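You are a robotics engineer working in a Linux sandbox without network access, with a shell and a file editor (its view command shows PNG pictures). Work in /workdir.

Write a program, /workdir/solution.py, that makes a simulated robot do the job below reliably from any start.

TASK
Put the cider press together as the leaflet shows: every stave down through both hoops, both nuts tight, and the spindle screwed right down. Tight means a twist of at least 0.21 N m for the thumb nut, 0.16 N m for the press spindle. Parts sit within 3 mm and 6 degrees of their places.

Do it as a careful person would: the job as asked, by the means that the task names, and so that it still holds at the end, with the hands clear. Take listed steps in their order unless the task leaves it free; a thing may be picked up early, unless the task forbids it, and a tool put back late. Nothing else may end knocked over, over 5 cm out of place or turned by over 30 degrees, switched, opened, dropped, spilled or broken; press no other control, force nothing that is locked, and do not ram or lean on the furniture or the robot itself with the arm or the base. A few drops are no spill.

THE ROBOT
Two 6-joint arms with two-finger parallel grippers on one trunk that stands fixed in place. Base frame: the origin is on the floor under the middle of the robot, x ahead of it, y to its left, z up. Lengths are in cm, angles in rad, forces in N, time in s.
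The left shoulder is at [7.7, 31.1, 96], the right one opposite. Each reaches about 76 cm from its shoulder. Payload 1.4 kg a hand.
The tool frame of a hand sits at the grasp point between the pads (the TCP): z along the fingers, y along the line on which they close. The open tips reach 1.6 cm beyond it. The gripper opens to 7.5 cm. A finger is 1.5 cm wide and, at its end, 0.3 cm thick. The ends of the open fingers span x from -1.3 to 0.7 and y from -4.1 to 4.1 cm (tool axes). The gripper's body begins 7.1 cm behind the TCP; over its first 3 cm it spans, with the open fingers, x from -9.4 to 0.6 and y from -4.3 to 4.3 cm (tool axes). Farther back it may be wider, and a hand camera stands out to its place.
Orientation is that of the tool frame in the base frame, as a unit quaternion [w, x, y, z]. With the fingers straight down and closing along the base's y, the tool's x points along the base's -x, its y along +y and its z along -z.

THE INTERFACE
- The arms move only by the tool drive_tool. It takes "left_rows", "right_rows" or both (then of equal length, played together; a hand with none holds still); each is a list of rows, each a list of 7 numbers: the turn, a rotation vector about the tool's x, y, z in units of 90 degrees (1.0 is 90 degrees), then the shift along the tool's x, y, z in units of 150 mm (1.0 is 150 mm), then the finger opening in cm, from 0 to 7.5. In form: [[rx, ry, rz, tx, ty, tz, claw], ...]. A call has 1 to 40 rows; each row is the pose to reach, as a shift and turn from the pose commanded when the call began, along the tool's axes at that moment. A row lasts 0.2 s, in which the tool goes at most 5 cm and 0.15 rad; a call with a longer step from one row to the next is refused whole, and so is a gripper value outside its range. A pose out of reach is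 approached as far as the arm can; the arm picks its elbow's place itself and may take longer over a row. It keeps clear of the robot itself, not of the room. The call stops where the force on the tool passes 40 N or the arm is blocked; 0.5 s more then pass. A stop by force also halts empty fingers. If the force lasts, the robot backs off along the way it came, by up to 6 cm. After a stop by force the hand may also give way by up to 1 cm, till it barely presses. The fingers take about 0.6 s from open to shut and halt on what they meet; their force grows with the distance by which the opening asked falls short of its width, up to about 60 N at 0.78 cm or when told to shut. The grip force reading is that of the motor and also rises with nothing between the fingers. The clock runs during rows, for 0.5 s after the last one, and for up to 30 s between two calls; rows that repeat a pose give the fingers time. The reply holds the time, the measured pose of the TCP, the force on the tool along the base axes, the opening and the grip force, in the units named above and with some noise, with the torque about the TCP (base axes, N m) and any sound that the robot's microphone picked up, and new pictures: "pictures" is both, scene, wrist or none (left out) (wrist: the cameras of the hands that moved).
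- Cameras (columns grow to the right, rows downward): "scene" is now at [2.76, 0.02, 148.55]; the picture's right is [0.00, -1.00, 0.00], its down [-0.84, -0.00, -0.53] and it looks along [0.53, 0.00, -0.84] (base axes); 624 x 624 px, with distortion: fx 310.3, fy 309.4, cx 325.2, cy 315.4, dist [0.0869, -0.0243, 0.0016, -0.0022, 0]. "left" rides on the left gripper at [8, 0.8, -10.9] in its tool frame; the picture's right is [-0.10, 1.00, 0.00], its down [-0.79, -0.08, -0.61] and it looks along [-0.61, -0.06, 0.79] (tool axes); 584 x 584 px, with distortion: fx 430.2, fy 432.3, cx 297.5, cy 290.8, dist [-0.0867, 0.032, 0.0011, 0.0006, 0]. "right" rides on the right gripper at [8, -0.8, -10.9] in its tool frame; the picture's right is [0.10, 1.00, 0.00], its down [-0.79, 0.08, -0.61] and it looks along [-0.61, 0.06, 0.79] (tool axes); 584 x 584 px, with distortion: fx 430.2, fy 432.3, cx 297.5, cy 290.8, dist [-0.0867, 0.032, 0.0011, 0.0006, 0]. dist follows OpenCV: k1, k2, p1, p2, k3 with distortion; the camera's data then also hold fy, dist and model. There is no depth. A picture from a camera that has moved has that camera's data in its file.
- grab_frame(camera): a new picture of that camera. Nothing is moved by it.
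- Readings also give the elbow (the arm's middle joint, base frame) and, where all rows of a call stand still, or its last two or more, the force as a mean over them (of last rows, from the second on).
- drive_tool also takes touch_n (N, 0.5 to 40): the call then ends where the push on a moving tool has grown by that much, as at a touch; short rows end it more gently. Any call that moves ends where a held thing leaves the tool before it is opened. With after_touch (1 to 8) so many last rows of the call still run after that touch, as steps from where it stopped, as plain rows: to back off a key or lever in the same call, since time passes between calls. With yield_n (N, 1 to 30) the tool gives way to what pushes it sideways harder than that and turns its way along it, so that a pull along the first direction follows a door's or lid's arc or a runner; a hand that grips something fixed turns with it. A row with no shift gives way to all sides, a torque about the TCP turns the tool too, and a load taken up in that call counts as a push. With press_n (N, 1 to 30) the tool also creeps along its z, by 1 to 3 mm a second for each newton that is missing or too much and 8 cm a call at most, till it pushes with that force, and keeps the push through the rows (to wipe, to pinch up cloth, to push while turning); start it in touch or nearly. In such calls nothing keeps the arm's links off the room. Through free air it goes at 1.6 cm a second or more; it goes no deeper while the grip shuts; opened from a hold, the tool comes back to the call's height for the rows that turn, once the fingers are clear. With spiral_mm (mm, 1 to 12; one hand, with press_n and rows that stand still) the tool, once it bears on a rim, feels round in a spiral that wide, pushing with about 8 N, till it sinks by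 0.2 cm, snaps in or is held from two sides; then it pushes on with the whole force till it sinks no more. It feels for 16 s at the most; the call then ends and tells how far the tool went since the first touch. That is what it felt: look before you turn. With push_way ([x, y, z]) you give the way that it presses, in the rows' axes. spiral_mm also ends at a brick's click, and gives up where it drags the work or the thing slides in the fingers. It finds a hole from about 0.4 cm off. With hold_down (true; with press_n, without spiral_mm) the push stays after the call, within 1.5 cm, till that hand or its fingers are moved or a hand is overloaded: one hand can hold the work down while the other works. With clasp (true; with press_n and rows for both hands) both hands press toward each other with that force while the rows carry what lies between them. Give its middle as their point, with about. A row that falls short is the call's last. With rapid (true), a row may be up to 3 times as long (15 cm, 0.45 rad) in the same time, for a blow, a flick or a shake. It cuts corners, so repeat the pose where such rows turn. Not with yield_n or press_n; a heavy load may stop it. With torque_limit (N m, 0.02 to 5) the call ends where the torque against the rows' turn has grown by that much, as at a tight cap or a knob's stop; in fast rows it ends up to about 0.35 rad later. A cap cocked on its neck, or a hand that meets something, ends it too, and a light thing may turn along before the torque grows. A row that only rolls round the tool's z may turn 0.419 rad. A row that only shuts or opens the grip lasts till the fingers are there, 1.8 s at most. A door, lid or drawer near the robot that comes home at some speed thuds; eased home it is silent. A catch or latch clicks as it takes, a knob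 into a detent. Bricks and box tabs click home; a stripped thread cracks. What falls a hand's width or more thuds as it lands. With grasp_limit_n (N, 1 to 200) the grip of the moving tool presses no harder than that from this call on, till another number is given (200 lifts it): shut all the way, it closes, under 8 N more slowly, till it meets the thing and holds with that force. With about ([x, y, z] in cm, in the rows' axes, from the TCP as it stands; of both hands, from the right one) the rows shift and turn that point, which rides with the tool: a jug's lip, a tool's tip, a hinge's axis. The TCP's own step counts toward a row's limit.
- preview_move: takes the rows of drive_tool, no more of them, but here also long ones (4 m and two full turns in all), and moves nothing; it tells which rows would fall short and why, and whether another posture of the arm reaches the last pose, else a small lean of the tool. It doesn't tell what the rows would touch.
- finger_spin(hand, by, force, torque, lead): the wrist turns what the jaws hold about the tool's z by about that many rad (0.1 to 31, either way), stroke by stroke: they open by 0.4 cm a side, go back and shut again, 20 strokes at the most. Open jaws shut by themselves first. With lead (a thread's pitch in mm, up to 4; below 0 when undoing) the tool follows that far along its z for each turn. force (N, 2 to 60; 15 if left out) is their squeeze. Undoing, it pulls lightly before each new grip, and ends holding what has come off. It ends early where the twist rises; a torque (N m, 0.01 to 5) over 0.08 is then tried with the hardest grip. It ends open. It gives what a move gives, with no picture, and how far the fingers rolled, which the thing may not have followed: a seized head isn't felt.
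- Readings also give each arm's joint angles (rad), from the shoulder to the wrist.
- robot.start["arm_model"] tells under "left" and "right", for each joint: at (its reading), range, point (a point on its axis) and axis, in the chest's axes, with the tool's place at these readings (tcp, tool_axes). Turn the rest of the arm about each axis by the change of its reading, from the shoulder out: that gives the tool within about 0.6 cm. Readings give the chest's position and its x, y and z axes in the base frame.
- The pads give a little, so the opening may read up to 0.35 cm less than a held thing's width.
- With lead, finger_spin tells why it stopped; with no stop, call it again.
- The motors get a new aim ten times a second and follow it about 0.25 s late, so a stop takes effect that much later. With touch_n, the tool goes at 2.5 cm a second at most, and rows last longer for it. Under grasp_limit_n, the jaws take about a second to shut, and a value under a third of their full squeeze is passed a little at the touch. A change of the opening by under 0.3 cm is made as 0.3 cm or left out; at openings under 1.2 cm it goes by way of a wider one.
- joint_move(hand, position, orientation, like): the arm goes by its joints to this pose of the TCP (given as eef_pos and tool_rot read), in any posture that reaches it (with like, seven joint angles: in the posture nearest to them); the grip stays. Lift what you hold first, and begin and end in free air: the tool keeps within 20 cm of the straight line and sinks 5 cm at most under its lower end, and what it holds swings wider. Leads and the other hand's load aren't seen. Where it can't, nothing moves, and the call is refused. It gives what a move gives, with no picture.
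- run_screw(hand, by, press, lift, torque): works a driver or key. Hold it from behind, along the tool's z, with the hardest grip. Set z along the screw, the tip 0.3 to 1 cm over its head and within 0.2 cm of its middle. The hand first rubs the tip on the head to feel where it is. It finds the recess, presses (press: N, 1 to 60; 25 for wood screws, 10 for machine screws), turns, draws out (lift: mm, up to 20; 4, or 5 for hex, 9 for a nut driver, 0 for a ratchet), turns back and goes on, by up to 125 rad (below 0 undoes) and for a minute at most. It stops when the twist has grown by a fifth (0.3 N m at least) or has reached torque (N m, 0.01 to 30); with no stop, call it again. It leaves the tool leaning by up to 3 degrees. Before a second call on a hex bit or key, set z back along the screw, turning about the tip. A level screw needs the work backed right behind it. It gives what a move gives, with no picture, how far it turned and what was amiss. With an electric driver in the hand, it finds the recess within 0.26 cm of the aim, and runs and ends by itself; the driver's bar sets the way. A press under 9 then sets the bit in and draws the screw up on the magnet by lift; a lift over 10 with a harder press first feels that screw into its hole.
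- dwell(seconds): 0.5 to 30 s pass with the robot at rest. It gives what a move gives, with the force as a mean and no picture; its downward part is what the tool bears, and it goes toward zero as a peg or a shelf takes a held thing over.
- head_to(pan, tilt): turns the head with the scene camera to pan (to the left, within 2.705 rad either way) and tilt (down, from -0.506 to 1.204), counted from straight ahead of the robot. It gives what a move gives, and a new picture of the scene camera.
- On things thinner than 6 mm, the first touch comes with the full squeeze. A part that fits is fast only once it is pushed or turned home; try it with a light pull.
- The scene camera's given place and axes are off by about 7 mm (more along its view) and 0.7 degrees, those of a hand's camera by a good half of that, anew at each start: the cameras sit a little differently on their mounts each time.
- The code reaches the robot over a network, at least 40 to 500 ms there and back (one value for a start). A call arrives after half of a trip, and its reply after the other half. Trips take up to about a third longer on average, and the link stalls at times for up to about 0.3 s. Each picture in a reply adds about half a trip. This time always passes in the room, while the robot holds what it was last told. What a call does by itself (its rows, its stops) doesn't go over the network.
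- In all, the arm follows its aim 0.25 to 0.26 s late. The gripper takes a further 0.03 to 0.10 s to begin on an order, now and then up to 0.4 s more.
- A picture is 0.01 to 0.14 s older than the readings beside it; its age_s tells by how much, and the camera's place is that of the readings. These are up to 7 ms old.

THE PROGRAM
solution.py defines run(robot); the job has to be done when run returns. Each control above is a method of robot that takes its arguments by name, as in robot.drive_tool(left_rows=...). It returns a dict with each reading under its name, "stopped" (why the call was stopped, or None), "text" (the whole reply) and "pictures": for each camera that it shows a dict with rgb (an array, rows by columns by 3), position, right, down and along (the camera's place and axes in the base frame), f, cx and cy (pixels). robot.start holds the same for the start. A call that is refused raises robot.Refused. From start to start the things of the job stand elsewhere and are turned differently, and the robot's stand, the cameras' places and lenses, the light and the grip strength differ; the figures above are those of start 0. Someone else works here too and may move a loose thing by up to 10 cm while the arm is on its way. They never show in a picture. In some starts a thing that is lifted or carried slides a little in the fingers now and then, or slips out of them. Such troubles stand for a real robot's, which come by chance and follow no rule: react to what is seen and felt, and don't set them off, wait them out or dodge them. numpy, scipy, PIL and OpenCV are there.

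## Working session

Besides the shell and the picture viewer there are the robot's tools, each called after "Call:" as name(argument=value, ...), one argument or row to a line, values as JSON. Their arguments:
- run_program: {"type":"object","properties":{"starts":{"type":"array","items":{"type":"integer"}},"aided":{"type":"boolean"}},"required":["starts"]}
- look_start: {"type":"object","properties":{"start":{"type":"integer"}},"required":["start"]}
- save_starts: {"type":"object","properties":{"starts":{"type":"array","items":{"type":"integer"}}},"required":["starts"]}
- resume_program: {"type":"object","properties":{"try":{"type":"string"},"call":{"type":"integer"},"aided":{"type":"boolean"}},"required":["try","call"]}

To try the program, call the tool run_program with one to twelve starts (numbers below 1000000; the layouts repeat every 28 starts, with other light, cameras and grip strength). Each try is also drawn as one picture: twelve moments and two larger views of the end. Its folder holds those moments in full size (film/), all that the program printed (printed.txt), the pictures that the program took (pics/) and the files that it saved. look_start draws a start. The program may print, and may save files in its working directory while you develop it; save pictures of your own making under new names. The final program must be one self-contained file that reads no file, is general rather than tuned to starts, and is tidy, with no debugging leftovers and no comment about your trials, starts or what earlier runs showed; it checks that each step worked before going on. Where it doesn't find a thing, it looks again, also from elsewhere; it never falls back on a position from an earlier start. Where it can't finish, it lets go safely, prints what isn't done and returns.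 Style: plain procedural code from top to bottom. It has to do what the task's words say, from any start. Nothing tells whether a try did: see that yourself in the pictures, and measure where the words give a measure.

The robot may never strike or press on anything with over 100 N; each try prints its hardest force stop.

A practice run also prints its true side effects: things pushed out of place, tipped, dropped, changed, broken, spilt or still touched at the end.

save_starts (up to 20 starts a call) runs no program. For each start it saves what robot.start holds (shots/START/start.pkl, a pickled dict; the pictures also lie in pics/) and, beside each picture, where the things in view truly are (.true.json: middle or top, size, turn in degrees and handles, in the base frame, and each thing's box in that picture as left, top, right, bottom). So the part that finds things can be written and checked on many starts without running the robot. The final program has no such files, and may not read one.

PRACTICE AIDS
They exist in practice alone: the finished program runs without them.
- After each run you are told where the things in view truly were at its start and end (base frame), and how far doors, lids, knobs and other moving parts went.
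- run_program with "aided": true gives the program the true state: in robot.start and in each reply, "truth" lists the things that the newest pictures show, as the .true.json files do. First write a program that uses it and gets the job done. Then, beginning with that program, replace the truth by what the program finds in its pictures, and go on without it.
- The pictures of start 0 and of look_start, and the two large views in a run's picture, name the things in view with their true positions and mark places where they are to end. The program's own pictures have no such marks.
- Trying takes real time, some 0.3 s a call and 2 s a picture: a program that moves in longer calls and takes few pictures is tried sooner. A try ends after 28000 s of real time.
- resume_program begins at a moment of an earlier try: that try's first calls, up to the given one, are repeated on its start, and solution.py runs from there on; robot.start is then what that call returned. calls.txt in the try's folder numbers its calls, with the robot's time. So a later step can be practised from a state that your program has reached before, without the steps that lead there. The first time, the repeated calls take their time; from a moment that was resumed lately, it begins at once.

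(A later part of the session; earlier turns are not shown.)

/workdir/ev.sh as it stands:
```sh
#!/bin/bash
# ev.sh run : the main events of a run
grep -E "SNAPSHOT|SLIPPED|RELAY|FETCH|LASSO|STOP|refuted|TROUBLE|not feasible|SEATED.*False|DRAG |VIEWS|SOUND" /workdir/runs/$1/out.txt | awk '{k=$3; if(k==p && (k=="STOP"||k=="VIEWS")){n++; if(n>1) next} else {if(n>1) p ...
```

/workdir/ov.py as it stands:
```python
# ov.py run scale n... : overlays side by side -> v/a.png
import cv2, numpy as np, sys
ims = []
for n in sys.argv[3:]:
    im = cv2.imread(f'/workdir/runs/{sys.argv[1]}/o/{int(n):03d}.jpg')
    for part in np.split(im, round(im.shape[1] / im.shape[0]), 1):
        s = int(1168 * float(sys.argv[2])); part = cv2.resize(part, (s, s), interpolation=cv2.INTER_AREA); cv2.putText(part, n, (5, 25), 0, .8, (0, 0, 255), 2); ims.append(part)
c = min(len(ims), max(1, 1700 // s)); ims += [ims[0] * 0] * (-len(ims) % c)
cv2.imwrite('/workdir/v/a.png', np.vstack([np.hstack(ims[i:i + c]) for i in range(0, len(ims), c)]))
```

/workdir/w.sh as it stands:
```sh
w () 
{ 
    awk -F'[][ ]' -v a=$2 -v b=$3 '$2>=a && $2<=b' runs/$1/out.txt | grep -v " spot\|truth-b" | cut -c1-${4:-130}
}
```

Call:
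run_program(
  starts=[203,315,316,343,344,336,337,339,342,347,358,362],
  aided=true,
)

```text
start 203: the program ran to its end; ended at 2085 s after 1066 calls; force stops 0; side effects: none; picture: runs/037_start203/film.png
truly, at the start (base frame, cm): press pan middle [54.5, 2.9, 83.0], turned -25.0 degrees; hoop frame middle [67.9, -21.1, 77.1], turned 180.0 degrees; stave middle [48.1, 40.6, 79.1], turned -83.0 degrees; stave middle [48.6, 36.1, 79.1], turned -83.0 degrees; stave middle [49.2, 31.5, 79.1], turned -83.0 degrees; stave middle [49.7, 26.9, 79.1], turned -83.0 degrees; stave middle [50.2, 22.3, 79.1], turned -83.0 degrees; stave middle [53.2, 41.2, 79.1], turned -83.0 degrees; stave middle [53.8, 36.7, 79.1], turned -83.0 degrees; stave middle [54.3, 32.1, 79.1], turned -83.0 degrees; stave middle [54.9, 27.5, 79.1], turned -83.0 degrees; stave middle [55.4, 23.0, 79.1], turned -83.0 degrees; wooden plunger middle [48.6, -17.3, 79.2], turned -84.0 degrees; crossbeam middle [68.0, 39.3, 75.1], turned -44.0 degrees; spacer sleeve middle [45.7, -37.1, 76.8], turned 109.0 degrees; spacer sleeve middle [63.9, -35.7, 76.8], turned 26.0 degrees
truly, at the end (base frame, cm): press pan middle [55.8, 7.3, 83.0], turned 13.0 degrees; hoop frame middle [55.5, 8.6, 80.1], turned -167.0 degrees; stave middle [55.1, 3.7, 81.5], turned 175.0 degrees; stave middle [58.1, 4.3, 81.5], turned -149.0 degrees; stave middle [50.9, 10.6, 81.5], turned -113.0 degrees; stave middle [60.1, 6.6, 81.5], turned -113.0 degrees; stave middle [60.4, 9.7, 81.5], turned -77.0 degrees; stave middle [58.8, 12.4, 81.5], turned 140.0 degrees; stave middle [53.0, 12.9, 81.5], turned -149.0 degrees; stave middle [56.0, 13.6, 81.5], turned -4.0 degrees; stave middle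 [50.7, 7.5, 81.5], turned -77.0 degrees; stave middle [52.2, 4.9, 81.5], turned -41.0 degrees; wooden plunger middle [55.5, 8.5, 82.2], turned -11.0 degrees; crossbeam middle [55.4, 8.7, 89.9], turned -167.0 degrees; spacer sleeve middle [47.2, 6.8, 86.0], turned 22.0 degrees; thumb nut middle [63.7, 10.5, 91.4], turned 71.0 degrees
The press is put together.

start 315: the program ran to its end; ended at 1808 s after 909 calls; force stops 0; side effects: none; picture: runs/037_start315/film.png
truly, at the start (base frame, cm): press pan middle [54.5, 2.9, 83.0], turned -25.0 degrees; hoop frame middle [67.9, -21.1, 77.1], turned 180.0 degrees; stave middle [48.1, 40.6, 79.1], turned -83.0 degrees; stave middle [48.6, 36.1, 79.1], turned -83.0 degrees; stave middle [49.2, 31.5, 79.1], turned -83.0 degrees; stave middle [49.7, 26.9, 79.1], turned -83.0 degrees; stave middle [50.2, 22.3, 79.1], turned -83.0 degrees; stave middle [53.2, 41.2, 79.1], turned -83.0 degrees; stave middle [53.8, 36.7, 79.1], turned -83.0 degrees; stave middle [54.3, 32.1, 79.1], turned -83.0 degrees; stave middle [54.9, 27.5, 79.1], turned -83.0 degrees; stave middle [55.4, 23.0, 79.1], turned -83.0 degrees; wooden plunger middle [48.6, -17.3, 79.2], turned -84.0 degrees; crossbeam middle [68.0, 39.3, 75.1], turned -44.0 degrees; spacer sleeve middle [45.7, -37.1, 76.8], turned 109.0 degrees; spacer sleeve middle [63.9, -35.7, 76.8], turned 26.0 degrees
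truly, at the end (base frame, cm): press pan middle [54.0, 6.0, 83.0], turned -6.0 degrees; hoop frame middle [54.2, 7.4, 80.1], turned 174.0 degrees; stave middle [58.5, 9.9, 81.5], turned 120.0 degrees; stave middle [50.4, 10.8, 81.5], turned -132.0 degrees; stave middle [55.2, 2.6, 81.5], turned -168.0 degrees; stave middle [49.2, 7.9, 81.5], turned -96.0 degrees; stave middle [57.9, 4.1, 81.5], turned -132.0 degrees; stave middle [53.1, 12.3, 81.5], turned -168.0 degrees; stave middle [59.1, 6.9, 81.5], turned -96.0 degrees; stave middle [49.8, 4.9, 81.5], turned -60.0 degrees; stave middle [56.2, 12.0, 81.5], turned -24.0 degrees; stave middle [52.2, 2.9, 81.5], turned -24.0 degrees; wooden plunger middle [54.1, 7.4, 82.2], turned 1.0 degrees; crossbeam middle [54.1, 7.3, 89.9], turned -6.0 degrees; spacer sleeve middle [62.6, 6.5, 86.0], turned 119.0 degrees; spacer sleeve middle [45.7, 8.2, 86.0], turned 79.0 degrees
The press is put together.

start 316: the program ran to its end; ended at 2081 s after 905 calls; force stops 0; side effects: none; picture: runs/037_start316/film.png
truly, at the start (base frame, cm): press pan middle [68.6, 1.2, 83.0], turned 83.0 degrees; hoop frame middle [57.9, -22.2, 77.1], turned -175.0 degrees; stave middle [47.3, 41.5, 79.1], turned -86.0 degrees; stave middle [47.6, 36.9, 79.1], turned -86.0 degrees; stave middle [48.0, 32.3, 79.1], turned -86.0 degrees; stave middle [48.3, 27.8, 79.1], turned -86.0 degrees; stave middle [48.6, 23.2, 79.1], turned -86.0 degrees; stave middle [52.5, 41.9, 79.1], turned -86.0 degrees; stave middle [52.8, 37.3, 79.1], turned -86.0 degrees; stave middle [53.1, 32.7, 79.1], turned -86.0 degrees; stave middle [53.5, 28.1, 79.1], turned -86.0 degrees; stave middle [53.8, 23.5, 79.1], turned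 -86.0 degrees; wooden plunger middle [49.8, 13.3, 79.2], turned -74.0 degrees; crossbeam middle [68.3, 36.9, 75.1], turned -17.0 degrees; spacer sleeve middle [40.5, -28.5, 76.8], turned 95.0 degrees; thumb nut middle [50.0, -36.5, 74.8], turned 65.0 degrees
truly, at the end (base frame, cm): press pan middle [49.7, 3.8, 83.0], turned 85.0 degrees; hoop frame middle [48.3, 3.8, 80.1], turned -95.0 degrees; stave middle [50.9, -0.4, 81.5], turned -149.0 degrees; stave middle [48.7, 8.9, 81.5], turned 175.0 degrees; stave middle [52.9, 1.9, 81.5], turned -113.0 degrees; stave middle [47.9, -1.1, 81.5], turned -5.0 degrees; stave middle [53.1, 5.0, 81.5], turned -77.0 degrees; stave middle [51.5, 7.7, 81.5], turned 139.0 degrees; stave middle [45.1, 0.1, 81.5], turned 139.0 degrees; stave middle [43.6, 5.8, 81.5], turned -113.0 degrees; stave middle [43.4, 2.7, 81.5], turned -77.0 degrees; stave middle [45.7, 8.1, 81.5], turned 31.0 degrees; wooden plunger middle [48.2, 3.9, 82.2], turned -20.0 degrees; crossbeam middle [48.3, 3.9, 89.9], turned -95.0 degrees; spacer sleeve middle [47.7, -4.6, 86.0], turned 165.0 degrees; spacer sleeve middle [49.0, 12.3, 86.0], turned 160.0 degrees
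The press is put together.

start 343: the program ran to its end; ended at 2174 s after 931 calls; force stops 1, the hardest at 40 N; side effects: none; picture: runs/037_start343/film.png
truly, at the start (base frame, cm): press pan middle [54.5, 2.9, 83.0], turned -25.0 degrees; hoop frame middle [67.9, -21.1, 77.1], turned 180.0 degrees; stave middle [48.1, 40.6, 79.1], turned -83.0 degrees; stave middle [48.6, 36.1, 79.1], turned -83.0 degrees; stave middle [49.2, 31.5, 79.1], turned -83.0 degrees; stave middle [49.7, 26.9, 79.1], turned -83.0 degrees; stave middle [50.2, 22.3, 79.1], turned -83.0 degrees; stave middle [53.2, 41.2, 79.1], turned -83.0 degrees; stave middle [53.8, 36.7, 79.1], turned -83.0 degrees; stave middle [54.3, 32.1, 79.1], turned -83.0 degrees; stave middle [54.9, 27.5, 79.1], turned -83.0 degrees; stave middle [55.4, 23.0, 79.1], turned -83.0 degrees; wooden plunger middle [48.6, -17.3, 79.2], turned -84.0 degrees; crossbeam middle [68.0, 39.3, 75.1], turned -44.0 degrees; spacer sleeve middle [45.7, -37.1, 76.8], turned 109.0 degrees; spacer sleeve middle [63.9, -35.7, 76.8], turned 26.0 degrees
truly, at the end (base frame, cm): press pan middle [55.4, 1.9, 83.0], turned -1.0 degrees; hoop frame middle [55.5, 3.3, 80.1], turned 179.0 degrees; stave middle [59.4, 0.3, 81.5], turned -127.0 degrees; stave middle [56.9, -1.4, 81.5], turned -163.0 degrees; stave middle [51.4, 0.4, 81.5], turned -55.0 degrees; stave middle [59.5, 6.2, 81.5], turned -55.0 degrees; stave middle [50.5, 3.4, 81.5], turned -90.0 degrees; stave middle [54.0, 8.1, 81.5], turned -163.0 degrees; stave middle [60.5, 3.3, 81.5], turned -91.0 degrees; stave middle [51.5, 6.3, 81.5], turned -127.0 degrees; stave middle [57.1, 8.0, 81.5], turned -18.0 degrees; stave middle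 [53.8, -1.4, 81.5], turned -19.0 degrees; wooden plunger middle [55.3, 3.4, 82.2], turned -10.0 degrees; crossbeam middle [55.4, 3.3, 89.9], turned -1.0 degrees; spacer sleeve middle [46.9, 3.4, 86.0], turned 138.0 degrees; spacer sleeve middle [63.9, 3.1, 86.0], turned 10.0 degrees
The press is put together.

start 344: the program ran to its end; ended at 1996 s after 879 calls; force stops 0; side effects: none; picture: runs/037_start344/film.png
truly, at the start (base frame, cm): press pan middle [68.6, 1.2, 83.0], turned 83.0 degrees; hoop frame middle [57.9, -22.2, 77.1], turned -175.0 degrees; stave middle [47.3, 41.5, 79.1], turned -86.0 degrees; stave middle [47.6, 36.9, 79.1], turned -86.0 degrees; stave middle [48.0, 32.3, 79.1], turned -86.0 degrees; stave middle [48.3, 27.8, 79.1], turned -86.0 degrees; stave middle [48.6, 23.2, 79.1], turned -86.0 degrees; stave middle [52.5, 41.9, 79.1], turned -86.0 degrees; stave middle [52.8, 37.3, 79.1], turned -86.0 degrees; stave middle [53.1, 32.7, 79.1], turned -86.0 degrees; stave middle [53.5, 28.1, 79.1], turned -86.0 degrees; stave middle [53.8, 23.5, 79.1], turned -86.0 degrees; wooden plunger middle [49.8, 13.3, 79.2], turned -74.0 degrees; crossbeam middle [68.3, 36.9, 75.1], turned -17.0 degrees; spacer sleeve middle [40.5, -28.5, 76.8], turned 95.0 degrees; thumb nut middle [50.0, -36.5, 74.8], turned 65.0 degrees
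truly, at the end (base frame, cm): press pan middle [51.4, 5.5, 83.0], turned 82.0 degrees; hoop frame middle [50.1, 5.7, 80.1], turned -98.0 degrees; stave middle [54.6, 3.5, 81.5], turned -116.0 degrees; stave middle [55.0, 6.6, 81.5], turned -80.0 degrees; stave middle [52.4, 1.3, 81.5], turned -152.0 degrees; stave middle [45.6, 7.9, 81.5], turned -116.0 degrees; stave middle [50.8, 10.7, 81.5], turned -8.0 degrees; stave middle [53.5, 9.3, 81.5], turned 136.0 degrees; stave middle [45.2, 4.8, 81.5], turned 100.0 degrees; stave middle [46.6, 2.1, 81.5], turned -44.0 degrees; stave middle [47.7, 10.1, 81.5], turned 28.0 degrees; stave middle [49.4, 0.8, 81.5], turned -8.0 degrees; wooden plunger middle [50.0, 5.6, 82.2], turned -37.0 degrees; crossbeam middle [50.0, 5.7, 89.9], turned -98.0 degrees; spacer sleeve middle [48.9, -2.8, 86.0], turned 146.0 degrees; spacer sleeve middle [51.2, 14.1, 86.0], turned -173.0 degrees
The press is put together.

start 336: the program ran to its end; ended at 1822 s after 875 calls; force stops 0; side effects: none; picture: runs/037_start336/film.png
truly, at the start (base frame, cm): press pan middle [66.3, -6.1, 83.0], turned -86.0 degrees; hoop frame middle [70.4, -37.1, 77.1], turned 87.0 degrees; stave middle [47.2, 31.9, 79.1], turned -83.0 degrees; stave middle [47.7, 27.3, 79.1], turned -83.0 degrees; stave middle [48.3, 22.7, 79.1], turned -83.0 degrees; stave middle [48.8, 18.2, 79.1], turned -83.0 degrees; stave middle [49.3, 13.6, 79.1], turned -83.0 degrees; stave middle [52.3, 32.5, 79.1], turned -83.0 degrees; stave middle [52.9, 27.9, 79.1], turned -83.0 degrees; stave middle [53.4, 23.4, 79.1], turned -83.0 degrees; stave middle [54.0, 18.8, 79.1], turned -83.0 degrees; stave middle [54.5, 14.2, 79.1], turned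 -83.0 degrees; wooden plunger middle [44.4, -12.8, 79.2], turned -105.0 degrees; crossbeam middle [72.3, 31.3, 75.1], turned -80.0 degrees; spacer sleeve middle [62.3, -24.0, 76.8], turned -54.0 degrees; spacer sleeve middle [49.2, -51.3, 76.8], turned 119.0 degrees
truly, at the end (base frame, cm): press pan middle [49.2, -5.3, 83.0], turned -85.0 degrees; hoop frame middle [50.7, -5.2, 80.1], turned 95.0 degrees; stave middle [47.4, -1.4, 81.5], turned -139.0 degrees; stave middle [55.5, -6.3, 81.5], turned -103.0 degrees; stave middle [51.1, -10.2, 81.5], turned 5.0 degrees; stave middle [50.3, -0.2, 81.5], turned 5.0 degrees; stave middle [53.3, -1.0, 81.5], turned -30.0 degrees; stave middle [54.0, -9.0, 81.5], turned -139.0 degrees; stave middle [48.1, -9.5, 81.5], turned -32.0 degrees; stave middle [55.3, -3.3, 81.5], turned -67.0 degrees; stave middle [46.1, -7.2, 81.5], turned -67.0 degrees; stave middle [45.8, -4.1, 81.5], turned -103.0 degrees; wooden plunger middle [50.5, -5.3, 82.2], turned 5.0 degrees; crossbeam middle [50.6, -5.1, 89.9], turned 94.0 degrees; spacer sleeve middle [51.3, -13.6, 86.0], turned 24.0 degrees; spacer sleeve middle [50.0, 3.3, 86.0], turned -175.0 degrees
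The press is put together.

start 337: the program ran to its end; ended at 1684 s after 891 calls; force stops 0; side effects: none; picture: runs/037_start337/film.png
truly, at the start (base frame, cm): press pan middle [54.4, 4.3, 83.0], turned 176.0 degrees; hoop frame middle [69.4, -21.5, 77.1], turned -83.0 degrees; stave middle [49.2, 44.0, 79.1], turned -92.0 degrees; stave middle [49.0, 39.4, 79.1], turned -92.0 degrees; stave middle [48.9, 34.8, 79.1], turned -92.0 degrees; stave middle [48.8, 30.2, 79.1], turned -92.0 degrees; stave middle [48.6, 25.6, 79.1], turned -92.0 degrees; stave middle [54.4, 43.9, 79.1], turned -92.0 degrees; stave middle [54.2, 39.3, 79.1], turned -92.0 degrees; stave middle [54.1, 34.7, 79.1], turned -92.0 degrees; stave middle [54.0, 30.1, 79.1], turned -92.0 degrees; stave middle [53.8, 25.5, 79.1], turned -92.0 degrees; wooden plunger middle [44.9, -36.3, 79.2], turned 137.0 degrees; crossbeam middle [72.2, 43.3, 75.1], turned 80.0 degrees; spacer sleeve middle [72.1, -1.1, 76.8], turned 12.0 degrees; spacer sleeve middle [58.4, -15.6, 76.8], turned 165.0 degrees
truly, at the end (base frame, cm): press pan middle [54.4, 4.3, 83.0], turned 176.0 degrees; hoop frame middle [54.3, 2.9, 80.1], turned -4.0 degrees; stave middle [50.1, 0.2, 81.5], turned 122.0 degrees; stave middle [58.6, 5.5, 81.5], turned 122.0 degrees; stave middle [58.2, -0.4, 81.5], turned -130.0 degrees; stave middle [56.2, 7.5, 81.5], turned 158.0 degrees; stave middle [55.5, -2.0, 81.5], turned -166.0 degrees; stave middle [52.4, -1.8, 81.5], turned 158.0 degrees; stave middle [53.1, 7.7, 81.5], turned -166.0 degrees; stave middle [59.4, 2.5, 81.5], turned -94.0 degrees; stave middle [50.5, 6.1, 81.5], turned -130.0 degrees; stave middle [49.4, 3.2, 81.5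], turned -95.0 degrees; wooden plunger middle [54.4, 3.0, 82.2], turned -107.0 degrees; crossbeam middle [54.3, 2.8, 89.9], turned -5.0 degrees; spacer sleeve middle [45.8, 3.5, 86.0], turned -23.0 degrees; spacer sleeve middle [62.8, 2.2, 86.0], turned 115.0 degrees
The press is put together.

start 339: the program ran to its end; ended at 2734 s after 1148 calls; force stops 0; side effects: none; picture: runs/037_start339/film.png
truly, at the start (base frame, cm): press pan middle [55.1, 0.4, 83.0], turned -173.0 degrees; hoop frame middle [63.2, -27.6, 77.1], turned 93.0 degrees; stave middle [39.7, 44.1, 79.1], turned -95.0 degrees; stave middle [39.3, 39.5, 79.1], turned -95.0 degrees; stave middle [38.9, 34.9, 79.1], turned -95.0 degrees; stave middle [38.5, 30.4, 79.1], turned -95.0 degrees; stave middle [38.0, 25.8, 79.1], turned -95.0 degrees; stave middle [44.9, 43.6, 79.1], turned -95.0 degrees; stave middle [44.5, 39.0, 79.1], turned -95.0 degrees; stave middle [44.1, 34.5, 79.1], turned -95.0 degrees; stave middle [43.6, 29.9, 79.1], turned -95.0 degrees; stave middle [43.2, 25.3, 79.1], turned -95.0 degrees; wooden plunger middle [41.0, -32.1, 79.2], turned 77.0 degrees; crossbeam middle [53.0, 23.1, 75.1], turned -79.0 degrees; spacer sleeve middle [53.2, -33.4, 76.8], turned -95.0 degrees; spacer sleeve middle [33.6, -22.9, 76.8], turned 154.0 degrees
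truly, at the end (base frame, cm): press pan middle [45.4, 4.2, 83.0], turned 167.0 degrees; hoop frame middle [45.1, 2.9, 80.1], turned 167.0 degrees; stave middle [47.6, 7.1, 81.5], turned 149.0 degrees; stave middle [48.4, -0.9, 81.5], turned -139.0 degrees; stave middle [42.5, -1.5, 81.5], turned 149.0 degrees; stave middle [40.5, 0.9, 81.5], turned 113.0 degrees; stave middle [44.6, 7.8, 81.5], turned -175.0 degrees; stave middle [49.7, 4.8, 81.5], turned 113.0 degrees; stave middle [45.5, -2.1, 81.5], turned -175.0 degrees; stave middle [41.8, 6.6, 81.5], turned 41.0 degrees; wooden plunger middle [45.1, 2.8, 82.2], turned 50.0 degrees; crossbeam middle [45.0, 2.9, 89.9], turned -13.0 degrees; spacer sleeve middle [36.8, 4.8, 86.0], turned -143.0 degrees; thumb nut middle [36.8, 4.7, 91.4], turned 15.0 degrees; thumb nut middle [53.4, 1.0, 91.4], turned 115.0 degrees; press spindle middle [45.3, 3.6, 95.2], turned -58.0 degrees
Trouble: I cannot find the spindle
Trouble: I cannot find the spindle
Trouble: I cannot find the spindle
Trouble: I cannot find the spindle
Trouble: I cannot find the spindle
Not done: spindle not in place, spindle not tight

start 342: the program ran to its end; ended at 2101 s after 948 calls; force stops 0; side effects: none; picture: runs/037_start342/film.png
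truly, at the start (base frame, cm): press pan middle [64.1, -8.5, 83.0], turned -91.0 degrees; hoop frame middle [71.1, -36.7, 77.1], turned 94.0 degrees; stave middle [45.1, 33.7, 79.1], turned -87.0 degrees; stave middle [45.3, 29.1, 79.1], turned -87.0 degrees; stave middle [45.5, 24.5, 79.1], turned -87.0 degrees; stave middle [45.8, 19.9, 79.1], turned -87.0 degrees; stave middle [46.0, 15.3, 79.1], turned -87.0 degrees; stave middle [50.3, 33.9, 79.1], turned -87.0 degrees; stave middle [50.5, 29.3, 79.1], turned -87.0 degrees; stave middle [50.7, 24.7, 79.1], turned -87.0 degrees; stave middle [51.0, 20.1, 79.1], turned -87.0 degrees; stave middle [51.2, 15.5, 79.1], turned -87.0 degrees; wooden plunger middle [44.5, -14.7, 79.2], turned 79.0 degrees; crossbeam middle [71.1, 23.9, 75.1], turned 20.0 degrees; spacer sleeve middle [71.1, -54.0, 76.8], turned -153.0 degrees; spacer sleeve middle [59.6, -42.0, 76.8], turned 83.0 degrees
truly, at the end (base frame, cm): press pan middle [51.9, -1.6, 83.0], turned -91.0 degrees; hoop frame middle [53.4, -1.6, 80.1], turned 89.0 degrees; stave middle [58.1, -3.2, 81.5], turned -109.0 degrees; stave middle [50.4, -5.7, 81.5], turned -36.0 degrees; stave middle [53.3, -6.6, 81.5], turned 179.0 degrees; stave middle [56.4, 2.4, 81.5], turned -37.0 degrees; stave middle [58.2, -0.1, 81.5], turned -72.0 degrees; stave middle [56.3, -5.7, 81.5], turned -145.0 degrees; stave middle [48.6, -3.1, 81.5], turned -73.0 degrees; stave middle [53.5, 3.4, 81.5], turned -1.0 degrees; stave middle [48.6, 0.0, 81.5], turned -109.0 degrees; stave middle [50.5, 2.5, 81.5], turned -145.0 degrees; wooden plunger middle [53.3, -1.6, 82.2], turned 105.0 degrees; crossbeam middle [53.4, -1.6, 89.9], turned -91.0 degrees; spacer sleeve middle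 [53.4, 6.9, 86.0], turned -135.0 degrees; spacer sleeve middle [53.3, -10.1, 86.0], turned 52.0 degrees
The press is put together.

start 347: the program ran to its end; ended at 1888 s after 737 calls; force stops 0; side effects: none; picture: runs/037_start347/film.png
truly, at the start (base frame, cm): press pan middle [42.6, -40.3, 83.0], turned -57.0 degrees; hoop frame middle [29.6, -63.2, 77.1], turned -144.0 degrees; stave middle [59.5, -5.1, 79.1], turned -145.0 degrees; stave middle [55.7, -7.8, 79.1], turned -145.0 degrees; stave middle [52.0, -10.4, 79.1], turned -145.0 degrees; stave middle [48.2, -13.0, 79.1], turned -145.0 degrees; stave middle [44.4, -15.6, 79.1], turned -145.0 degrees; stave middle [62.5, -9.4, 79.1], turned -145.0 degrees; stave middle [58.7, -12.0, 79.1], turned -145.0 degrees; stave middle [54.9, -14.7, 79.1], turned -145.0 degrees; stave middle [51.1, -17.3, 79.1], turned -145.0 degrees; stave middle [47.4, -19.9, 79.1], turned -145.0 degrees; wooden plunger middle [21.1, -45.2, 79.2], turned 173.0 degrees; crossbeam middle [71.9, -15.0, 75.1], turned -133.0 degrees; spacer sleeve middle [16.3, -70.7, 76.8], turned 126.0 degrees; spacer sleeve middle [4.8, -64.0, 76.8], turned -139.0 degrees
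truly, at the end (base frame, cm): press pan middle [42.7, -40.3, 83.0], turned -57.0 degrees; hoop frame middle [43.8, -39.5, 80.1], turned -57.0 degrees; stave middle [43.6, -44.5, 81.5], turned 177.0 degrees; stave middle [46.9, -35.6, 81.5], turned 141.0 degrees; stave middle [46.5, -43.7, 81.5], turned -147.0 degrees; stave middle [40.7, -43.4, 81.5], turned -39.0 degrees; stave middle [39.1, -37.8, 81.5], turned 69.0 degrees; stave middle [39.0, -40.9, 81.5], turned 105.0 degrees; stave middle [44.0, -34.6, 81.5], turned 178.0 degrees; stave middle [48.6, -38.2, 81.5], turned 104.0 degrees; stave middle [41.0, -35.4, 81.5], turned -147.0 degrees; stave middle [48.5, -41.3, 81.5], turned -110.0 degrees; wooden plunger middle [43.7, -39.5, 82.2], turned 100.0 degrees; crossbeam middle [43.9, -39.4, 89.9], turned 123.0 degrees; spacer sleeve middle [48.5, -46.6, 86.0], turned 162.0 degrees; spacer sleeve middle [39.1, -32.4, 86.0], turned -136.0 degrees
Looking again: the nut has slipped out
The press is put together.

start 358: the program ran to its end; ended at 1483 s after 736 calls; force stops 0; side effects: none; picture: runs/037_start358/film.png
truly, at the start (base frame, cm): press pan middle [45.1, 7.0, 83.0], turned -83.0 degrees; hoop frame middle [55.4, -29.9, 77.1], turned -100.0 degrees; stave middle [36.3, 51.1, 79.1], turned -88.0 degrees; stave middle [36.5, 46.5, 79.1], turned -88.0 degrees; stave middle [36.7, 41.9, 79.1], turned -88.0 degrees; stave middle [36.9, 37.3, 79.1], turned -88.0 degrees; stave middle [37.1, 32.7, 79.1], turned -88.0 degrees; stave middle [41.5, 51.3, 79.1], turned -88.0 degrees; stave middle [41.7, 46.7, 79.1], turned -88.0 degrees; stave middle [41.9, 42.1, 79.1], turned -88.0 degrees; stave middle [42.1, 37.5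, 79.1], turned -88.0 degrees; stave middle [42.3, 33.0, 79.1], turned -88.0 degrees; wooden plunger middle [34.1, -13.1, 79.2], turned -85.0 degrees; crossbeam middle [26.5, 8.4, 75.1], turned 90.0 degrees; spacer sleeve middle [32.6, -31.6, 76.8], turned -50.0 degrees; spacer sleeve middle [26.5, -12.8, 76.8], turned 81.0 degrees
truly, at the end (base frame, cm): press pan middle [45.1, 7.0, 83.0], turned -83.0 degrees; hoop frame middle [46.5, 7.2, 80.1], turned -83.0 degrees; stave middle [43.1, 10.8, 81.5], turned -136.0 degrees; stave middle [45.9, 12.2, 81.5], turned -173.0 degrees; stave middle [49.9, 3.6, 81.5], turned -137.0 degrees; stave middle [41.6, 8.1, 81.5], turned 79.0 degrees; stave middle [47.2, 2.2, 81.5], turned -173.0 degrees; stave middle [42.0, 5.1, 81.5], turned 115.0 degrees; stave middle [51.1, 9.3, 81.5], turned 115.0 degrees; stave middle [44.2, 2.8, 81.5], turned 151.0 degrees; stave middle [48.9, 11.5, 81.5], turned 151.0 degrees; stave middle [51.4, 6.2, 81.5], turned -101.0 degrees; wooden plunger middle [46.4, 7.2, 82.2], turned -63.0 degrees; crossbeam middle [46.5, 7.1, 89.9], turned 97.0 degrees; spacer sleeve middle [47.6, -1.3, 86.0], turned -73.0 degrees; spacer sleeve middle [45.4, 15.6, 86.0], turned -122.0 degrees
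The press is put together.

start 362: the program ran to its end; ended at 1739 s after 804 calls; force stops 0; side effects: none; picture: runs/037_start362/film.png
truly, at the start (base frame, cm): press pan middle [59.7, 29.0, 83.0], turned -26.0 degrees; hoop frame middle [64.9, 2.6, 77.1], turned -77.0 degrees; stave middle [39.0, 68.1, 79.1], turned -80.0 degrees; stave middle [39.9, 63.5, 79.1], turned -80.0 degrees; stave middle [40.7, 59.0, 79.1], turned -80.0 degrees; stave middle [41.5, 54.5, 79.1], turned -80.0 degrees; stave middle [42.3, 50.0, 79.1], turned -80.0 degrees; stave middle [44.2, 69.0, 79.1], turned -80.0 degrees; stave middle [45.0, 64.5, 79.1], turned -80.0 degrees; stave middle [45.8, 59.9, 79.1], turned -80.0 degrees; stave middle [46.6, 55.4, 79.1], turned -80.0 degrees; stave middle [47.4, 50.9, 79.1], turned -80.0 degrees; wooden plunger middle [48.9, 8.3, 79.2], turned -4.0 degrees; crossbeam middle [67.3, 68.7, 75.1], turned 90.0 degrees; spacer sleeve middle [37.9, 22.1, 76.8], turned -75.0 degrees; spacer sleeve middle [42.3, 35.3, 76.8], turned 74.0 degrees
truly, at the end (base frame, cm): press pan middle [49.4, 29.8, 83.0], turned -37.0 degrees; hoop frame middle [50.3, 30.9, 80.1], turned -37.0 degrees; stave middle [48.9, 35.7, 81.5], turned -163.0 degrees; stave middle [55.3, 30.8, 81.5], turned -91.0 degrees; stave middle [54.5, 33.8, 81.5], turned -55.0 degrees; stave middle [45.3, 31.1, 81.5], turned 89.0 degrees; stave middle [46.2, 28.1, 81.5], turned 125.0 degrees; stave middle [48.7, 26.2, 81.5], turned 161.0 degrees; stave middle [51.8, 26.2, 81.5], turned -162.0 degrees; stave middle [52.0, 35.7, 81.5], turned 161.0 degrees; stave middle [54.3, 27.9, 81.5], turned -127.0 degrees; stave middle [46.4, 34.0, 81.5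], turned -127.0 degrees; wooden plunger middle [50.2, 30.9, 82.2], turned 34.0 degrees; crossbeam middle [50.2, 30.9, 89.9], turned 143.0 degrees; spacer sleeve middle [57.0, 25.8, 86.0], turned -158.0 degrees; spacer sleeve middle [43.5, 36.1, 86.0], turned 109.0 degrees
Looking again: the beam has slipped out
The press is put together.
```

```bash
cd /workdir; source w.sh; ./ev.sh 037_start339 | grep -v SNAPSHOT | head -20; n=$(grep "SNAPSHOT tight" runs/037_start339/out.txt | head -1 | tr -d '[' | cut -d' ' -f1); w 037_start339 $n $((n+75)) 140 | head -80
```

```text
[43 78]   VIEWS 1 spindle (left left) ()
[43 78] RELAY beam left 0.67 [52.79 24.36 74.00] [56.06 48.88 74.00]
[56 123] DRAG 8.50 [-10.39 6.00 0.00] (left 0.02)
[73 169]   VIEWS 2 pan (right left) (((45.40 4.20 83.00) 0))
[814 1722] SEATED spindle False (0.00 1.40 0.00)
[819 1738]   VIEWS 3 spindle (left right) ()
[824 1754]   VIEWS 4 spindle (right left) ()
   ... 29 more
[888 1942] TROUBLE Traceback (most recent call last):
[894 1960]   VIEWS 34 spindle (left right) ()
[899 1975]   VIEWS 35 spindle (left left) ()
   ... 27 more
[951 2130] TROUBLE Traceback (most recent call last):
[957 2148]   VIEWS 63 spindle (left right) ()
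[962 2165]   VIEWS 64 spindle (left right) ()
   ... 27 more
[1015 2330] TROUBLE Traceback (most recent call last):
[1021 2347]   VIEWS 92 spindle (left left) ()
[1025 2357]   VIEWS 93 spindle (left left) ()
   ... 27 more
[791 1675] SNAPSHOT tight call 791 real 4975 cpu 191
[791 1675] PLAN spindle left 0.37 4.64 1.40 44.98
[793 1680]   see239 l spi:92/0.45 blo:195/0.67 |u|=3.1
[795 1682]   see240 l spi:99/0.43 blo:206/0.56 |u|=1.7
[796 1685] at grip spindle [-0.01 -0.08 0.10 -0.00 -0.00 0.01] (-4.00 0.50 0.40)
[797 1687] width 4.67 4.64 5.94 55.10
[802 1702]   see241 l+r spi:112/0.34 pan:237/0.58 hoo:343/0.61 sta:21/0.45 sta:86/0.52 sta:38/0.51 sta:27/0.36 sta:2/0.22 sta:18/0.41 sta:3/
[802 1702]   see242 l+r spi:111/0.40 pan:243/0.58 hoo:343/0.61 sta:21/0.46 sta:86/0.51 sta:38/0.51 sta:27/0.36 sta:2/0.23 sta:18/0.41 sta:3/
[802 1702]   see243 l+r spi:110/0.40 pan:238/0.59 hoo:342/0.61 sta:21/0.46 sta:86/0.51 sta:38/0.51 sta:27/0.36 sta:2/0.22 sta:18/0.41 sta:3/
[802 1702]   see244 l+r spi:111/0.40 pan:243/0.58 hoo:343/0.61 sta:21/0.46 sta:86/0.51 sta:38/0.51 sta:27/0.36 sta:2/0.23 sta:18/0.41 sta:3/
[805 1706]   see245 l+r spi:112/0.33 pan:244/0.58 hoo:348/0.57 sta:19/0.44 sta:88/0.52 sta:38/0.52 sta:27/0.36 sta:2/0.21 sta:18/0.39 sta:3/
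[805 1706]   see246 l+r spi:111/0.45 pan:249/0.58 hoo:350/0.56 sta:19/0.41 sta:88/0.52 sta:38/0.52 sta:27/0.36 sta:2/0.19 sta:18/0.39 sta:3/
[805 1706]   see247 l+r spi:112/0.45 pan:249/0.58 hoo:350/0.56 sta:19/0.41 sta:88/0.52 sta:38/0.52 sta:27/0.36 sta:2/0.22 sta:18/0.39 sta:3/
[805 1706]   see248 l+r spi:111/0.43 pan:249/0.58 hoo:350/0.56 sta:19/0.41 sta:88/0.52 sta:38/0.52 sta:27/0.36 sta:2/0.22 sta:18/0.39 sta:3/
[805 1706] over spindle (0.36 4.05 0.05)
[806 1710] near spindle (0.13 3.73 0.01)
[807 1713] felt spindle (0.17 2.45 0.01) (-1.00 0.70 -1.20)
[809 1713]   see249 l+r spi:98/0.44 pan:235/0.60 hoo:337/0.59 sta:22/0.39 sta:82/0.53 sta:37/0.54 sta:27/0.35 sta:2/0.21 sta:28/0.35 sta:3/0
[809 1713]   see250 l+r spi:98/0.45 pan:235/0.60 hoo:337/0.59 sta:22/0.40 sta:82/0.53 sta:37/0.54 sta:27/0.36 sta:2/0.22 sta:28/0.35 sta:3/0
[809 1713]   see251 l+r spi:100/0.43 pan:235/0.60 hoo:337/0.59 sta:22/0.40 sta:82/0.53 sta:37/0.54 sta:27/0.36 sta:2/0.22 sta:28/0.35 sta:3/
[809 1713]   see252 l+r spi:98/0.45 pan:235/0.60 hoo:337/0.59 sta:22/0.40 sta:82/0.53 sta:37/0.54 sta:27/0.36 sta:2/0.22 sta:28/0.35 sta:3/0
[809 1713] in spindle (0.20 2.44 0.01) True
[810 1718] down spindle (0.06 1.34 0.01) (1.20 -0.40 -0.30)
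[814 1722]   see253 l+r spi:107/0.11 pan:263/0.60 hoo:481/0.69 sta:28/0.39 sta:90/0.51 sta:53/0.48 sta:33/0.32 sta:2/0.25 sta:37/0.39 sta:37
[814 1722]   see254 l+r spi:107/0.11 pan:261/0.60 hoo:481/0.69 sta:28/0.39 sta:90/0.51 sta:53/0.49 sta:33/0.32 sta:2/0.25 sta:37/0.38 sta:36
[814 1722]   see255 l+r spi:107/0.28 pan:270/0.60 hoo:481/0.69 sta:28/0.39 sta:90/0.51 sta:53/0.49 sta:33/0.32 sta:2/0.26 sta:37/0.38 sta:37
[814 1722] SEATED spindle False (0.00 1.40 0.00)
[816 1730]   see256 l lea:106/0.57 pan:48/0.71 sta:22/0.39 sta:23/0.51 sta:33/0.37 sta:48/0.47 sta:32/0.44 hoo:110/0.39 bea:191/0.32 plu:18/
[819 1738]   see257 r lea:104/0.51 pan:38/0.58 rac:124/0.70 sta:13/0.58 sta:36/0.36 sta:7/0.03 sta:42/0.30 sta:3/0.41 sta:3/0.04 sta:7/0.28 
[819 1738]   VIEWS 3 spindle (left right) ()
[821 1744]   see258 r lea:178/0.41 pan:84/0.51 rac:17/0.64 sta:24/0.52 sta:24/0.28 sta:7/0.00 sta:58/0.47 sta:51/0.46 sta:46/0.36 hoo:72/0.5
[824 1754]   see259 l lea:106/0.48 pan:24/0.69 sta:8/0.41 sta:9/0.20 sta:37/0.42 sta:43/0.47 sta:6/0.19 hoo:100/0.47 bea:235/0.43 plu:22/0.4
[824 1754]   VIEWS 4 spindle (right left) ()
[824 1754]   see260 l spi:0/0.00 lea:106/0.50 pan:24/0.69 sta:8/0.42 sta:9/0.20 sta:37/0.42 sta:43/0.48 sta:6/0.19 hoo:99/0.48 bea:236/0.42 
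[824 1754] PLAN spindle left -0.03 1.56 1.40 90.05
[826 1762]   see261 l spi:120/0.02 pan:384/0.51 sta:1/0.32 sta:26/0.73 sta:88/0.57 sta:64/0.60 hoo:271/0.59 bea:88/0.76 plu:2/0.18 blo:113/0
[826 1762]   see262 l spi:121/0.02 pan:384/0.51 sta:1/0.32 sta:26/0.73 sta:88/0.57 sta:64/0.59 hoo:271/0.59 bea:88/0.76 plu:2/0.18 blo:113/0
[826 1762]   see263 l spi:120/0.02 pan:386/0.51 sta:1/0.32 sta:26/0.74 sta:88/0.57 sta:64/0.59 hoo:271/0.59 bea:88/0.76 plu:2/0.18 blo:113/0
[829 1769]   see264 l lea:110/0.43 pan:264/0.58 sta:11/0.40 sta:61/0.42 sta:61/0.48 sta:39/0.44 sta:54/0.69 sta:122/0.58 hoo:507/0.66 bea:10
[831 1775]   see265 r lea:127/0.48 pan:246/0.55 rac:21/0.41 sta:31/0.43 sta:28/0.54 sta:97/0.55 sta:62/0.31 sta:35/0.31 sta:89/0.56 sta:27/0
[831 1775]   VIEWS 5 spindle (left right) ()
[833 1779]   see266 l lea:140/0.36 pan:250/0.57 sta:51/0.54 sta:3/0.24 sta:8/0.02 sta:45/0.41 sta:40/0.48 sta:51/0.41 sta:117/0.61 sta:91/0.
[835 1783]   see267 l lea:84/0.57 pan:405/0.54 rac:2/0.44 sta:45/0.48 sta:14/0.33 sta:19/0.45 sta:21/0.37 sta:1/0.43 sta:76/0.60 sta:56/0.51
[835 1783]   VIEWS 6 spindle (left left) ()
[838 1800]   see268 s lea:180/0.68 pan:252/0.50 rac:113/0.61 sta:10/0.12 sta:21/0.36 sta:15/0.39 sta:4/0.04 sta:10/0.03 sta:17/0.27 sta:15/0
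[838 1800]   VIEWS 7 spindle (scene) ()
[839 1804]   see269 s lea:207/0.63 pan:295/0.47 rac:166/0.70 sta:8/0.28 sta:25/0.41 sta:18/0.33 sta:7/0.21 sta:5/0.03 sta:21/0.36 sta:19/0.3
[839 1804]   VIEWS 8 spindle (scene) ()
[840 1808]   see270 s lea:166/0.55 pan:253/0.49 rac:102/0.64 sta:18/0.33 sta:23/0.38 sta:19/0.47 sta:3/0.03 sta:15/0.11 sta:23/0.26 sta:18/0
[840 1808]   VIEWS 9 spindle (scene) ()
[842 1815]   see271 l lea:17/0.65 pan:294/0.48 rac:155/0.70 sta:45/0.55 sta:2/0.51 sta:1/0.41 sta:1/0.01 sta:4/0.16 sta:37/0.53 sta:48/0.54 
[842 1815]   VIEWS 10 spindle (left) ()
[844 1822]   see272 r lea:34/0.62 pan:193/0.48 sta:27/0.58 sta:23/0.34 sta:13/0.44 sta:28/0.38 hoo:126/0.39 blo:17/0.50 sle:16/0.64 |u|=2.1
[844 1822]   VIEWS 11 spindle (right) ()
[846 1827]   see273 l lea:70/0.64 pan:409/0.54 rac:41/0.70 sta:61/0.56 sta:25/0.48 sta:13/0.26 sta:22/0.32 sta:23/0.44 sta:22/0.44 sta:61/0.
[846 1827]   VIEWS 12 spindle (left) ()
[848 1832]   see274 r lea:51/0.61 pan:36/0.54 sta:13/0.58 sta:4/0.27 hoo:55/0.35 plu:1/0.77 |u|=0.9
[848 1832]   VIEWS 13 spindle (right) ()
[850 1840]   see275 l lea:0/0.00 rac:105/0.64 |u|=1.0
[850 1840]   VIEWS 14 spindle (left) (((45.30 3.60 95.20) 180))
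[852 1846]   see276 l lea:47/0.46 pan:134/0.63 sta:10/0.60 sta:51/0.49 sta:26/0.45 sta:21/0.21 sta:52/0.58 sta:101/0.63 sta:40/0.26 hoo:595/
[852 1846]   VIEWS 15 spindle (left) ()
[854 1852]   see277 r lea:0/0.00 |u|=0.0
[854 1852]   VIEWS 16 spindle (right) ()
[856 1858]   see278 l lea:48/0.25 rac:48/0.82 blo:142/0.73 |u|=0.8
[856 1858]   VIEWS 17 spindle (left) (((45.30 3.60 95.20) 180))
[858 1862]   see279 l lea:0/0.00 |u|=0.0
[858 1862]   VIEWS 18 spindle (left) (((45.30 3.60 95.20) 180))
[860 1867]   see280 r lea:133/0.68 |u|=0.5
[860 1867]   VIEWS 19 spindle (right) (((45.30 3.60 95.20) 180))
[862 1876]   see281 l lea:106/0.48 pan:318/0.54 sta:39/0.46 sta:26/0.42 sta:23/0.33 sta:7/0.65 sta:21/0.52 sta:8/0.55 sta:87/0.56 sta:82/0.5
[862 1876]   VIEWS 20 spindle (left) ()
[864 1881]   see282 r lea:0/0.00 |u|=0.0
[864 1881]   VIEWS 21 spindle (right) ()
[866 1886]   see283 l lea:67/0.67 rac:69/0.77 blo:89/0.70 |u|=0.9
[866 1886]   VIEWS 22 spindle (left) (((45.30 3.60 95.20) 180))
```

```bash
cd /workdir; cat p/09_screw.py; ./ev.sh 037_start343 | grep -v SNAPSHOT | head
```

```text
# ---------------------------------------------------------------- screwing

# The pitch, the height and width of the wheel, the grip for tightening, and the twist to be read then, friction allowed for.
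THREAD = dict(nut=dict(pitch=.125, wheel=1.08, across=3., grip=200, twist=.4),
              spindle=dict(pitch=.3, wheel=SHAFT + .6, across=2 * KNOB, grip=25, twist=.35))
WIDE_GAP = 2.5


def stroke_plan(thing):
    """The hand and lean with the longest stroke round a threaded part: the tool's axes at its middle, and half its angle."""
    thread, room, plans = THREAD[thing['kind']], obstacles([thing]), []
    centre, angles = seat_pose(thing['seat'])[:3, 3] + thread['wheel'] * UP, np.radians(np.arange(-180, 181, 5))
    for hand in HANDS:
        for tilt, margin in zip(*grid(np.radians(np.arange(10, 61, 10)), [.14, .06])):
            R = leaning(heading(centre - SHOULDER[hand]) + angles, tilt)
            poses = raised(backed(pose(R, centre), 1.), np.array([[0], [misfit(thing, thing['seat'])[1] + .4]]))
            good = ease(hand, poses).min(0) > margin
            good[good] = clearance(hand, poses[:, good], thread['across'] + WIDE_GAP, room).min(0, initial=9) > .2
            q = angles_for(hand, poses[0])
            good[1:] &= np.abs(np.diff(q, axis=0)).max(1) < .2
            for i, j in np.flatnonzero(np.diff(np.r_[0, good, 0])).reshape(-1, 2) - [0, 1]:
                if j > i + 3 and ease(hand, backed(poses[1, (i + j) // 2], 4.)) > .03:
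                    half = min(angles[(j - i) // 2] - angles[0], 1.75)
                    worth = half - .2 * tilt + .3 * min(q[i:j, 2].min(), 1.2) + 4 * margin
                    plans.append(dict(hand=hand, R=R[(i + j) // 2], half=half, worth=worth))
    if not plans:
        raise RuntimeError('I cannot reach to turn the ' + thing['kind'])
    return max(plans, key=lambda plan: plan['worth'])


def gauge(hand, thing):
    """Measures how far a threaded part still is above its seat."""
    cam, pan = snap(hand), of_kind('pan')[0]
    for lift, least in ((.12, .3), (.5, .3), (.12, .15)):
        if see_anew([cam], [(thing, spread(.01, .002, lift)), (pan, spread(lift / 2, lift / 20, 0, 0))], [([thing], least), (press(), .3)]):
            return misfit(thing, thing['seat'])[1]
    withdraw(hand)
    lose(thing if fits(press(), .3) else pan)
    raise InterruptedError('the ' + thing['kind'] + ' does not show where it should')


def screw(thing, tighten):
    """Runs a threaded part down to its seat, stroke by stroke, and if asked goes on till the twist shows it to be tight."""
    kind, plan = thing['kind'], stroke_plan(thing)
    thread, hand, half = THREAD[kind], plan['hand'], plan['half']
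    wide, descent = thread['across'] + WIDE_GAP, thread['pitch'] * half / np.pi
    trace('STROKES', kind, hand, np.degrees(2 * half))

    def poses(angles, heights):
        centre = seat_pose(thing['seat'])[:3, 3] + thread['wheel'] * UP
        return raised(backed(pose(turn(UP, angles) @ plan['R'], centre), 1.), heights)

    def swing(opening, angles, heights, pace, **options):
        way = paced(lambda s: poses(np.interp(s, [0, 1], angles), np.interp(s, [0, 1], heights)), 5, pace)
        NOW['opening'][hand] = opening
        return play({hand: np.concatenate([NOW['command'][hand][None], commands_for(hand, way, .4)])}, opening > 0, rapid=True, **options)

    def twist():
        return NOW['reply'][hand + '_ft_torque'][2]

    high, tight = misfit(thing, thing['seat'])[1], 0
    if not travel(hand, backed(poses(0., high + .2), 4.), wide, then=poses(np.linspace(-half, half, 7), high)):
        return False
    high = gauge(hand, thing)
    glide(hand, backed(poses(0., high + .2), 3.), 1.)
    high = gauge(hand, thing)
    glide(hand, poses(0., high + .2), .6)
    swing(wide, [0., -half], [high + .2] * 2, .2)
    high, at = gauge(hand, thing), -half
    stiff, done = False, False
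    for stroke in range(int(2 * high / descent) + 12):
        swing(wide, [at, half], [high + .2] * 2, .3)
        at = half
        if stroke % 3 == 0 or high < .12 + descent or stiff:
            high = gauge(hand, thing)
            trace('gauge', kind, high)
        down = high < .12 or stiff and high < .3
        done = down and (tight >= 2 or not tighten)
        if done:
            break
        if down:
            while at > .18 - half and tight < 2:
                swing(0., [at, at - .18], [high] * 2, .08, grasp_limit_n=thread['grip'])
                at, tight = at - .18, tight + (twist() > thread['twist'])
                trace('twist', kind, twist(), width(hand))
        else:
            push = .25 * (high > THREAD_TOP[kind] - .08)
            stopped = swing(0., [at, -half], [high - push, high - push - descent], .2, grasp_limit_n=LIGHT_GRIP)
            trace('turn', kind, twist(), width(hand), NOW['reply'][hand + '_wrist_force'])
            at, stiff = -half, twist() > .17
            if stopped or width(hand) < thread['across'] - .6:
                at = heading((tool(hand)[:3, :3] @ plan['R'].T)[:, 0])
                break
            thing['T'], high = raised(thing['T'], -descent), high - descent
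    swing(wide, [at, 0.], [high + .2] * 2, .3)
    withdraw(hand)
    return done


def screw_home(thing, tighten):
    if not thing.get('tight') and not any(screw(thing, tighten) for _ in range(3)):
        raise RuntimeError('the ' + thing['kind'] + ' does not screw down tight')
    thing['tight'] = thing.get('tight') or tighten
[43 84]   VIEWS 1 spindle (left left) ()
[43 84] RELAY spindle left 0.44 [72.45 12.80 76.20] [52.67 -10.78 76.29]
[62 156]   VIEWS 2 spindle (right right) ()
[62 156] DRAG 8.50 [7.79 4.50 0.00] (left -0.03)
[79 211]   VIEWS 3 pan (right left) (((61.10 1.80 83.00) 0))
[83 221]   VIEWS 4 pan (left left) (((61.10 1.80 83.00) 0))
[83 221] DRAG -8.50 [3.00 5.20 0.00] (right 0.02)
[90 247] STOP (right) stopped in row 6 (right hand): the force on the tool passed its limit at 40 N (the readings are from after the stop); the comman
[98 260]   VIEWS 5 pan (right left) (((61.20 2.30 83.00) 0))
[98 260] DRAG -8.50 [-5.80 1.55 0.00] (right 0.02)
```

```bash
cd /workdir; OMP_NUM_THREADS=1 python ov.py 037_start339 0.45 249 255 261 
```

```text
(no output)
```

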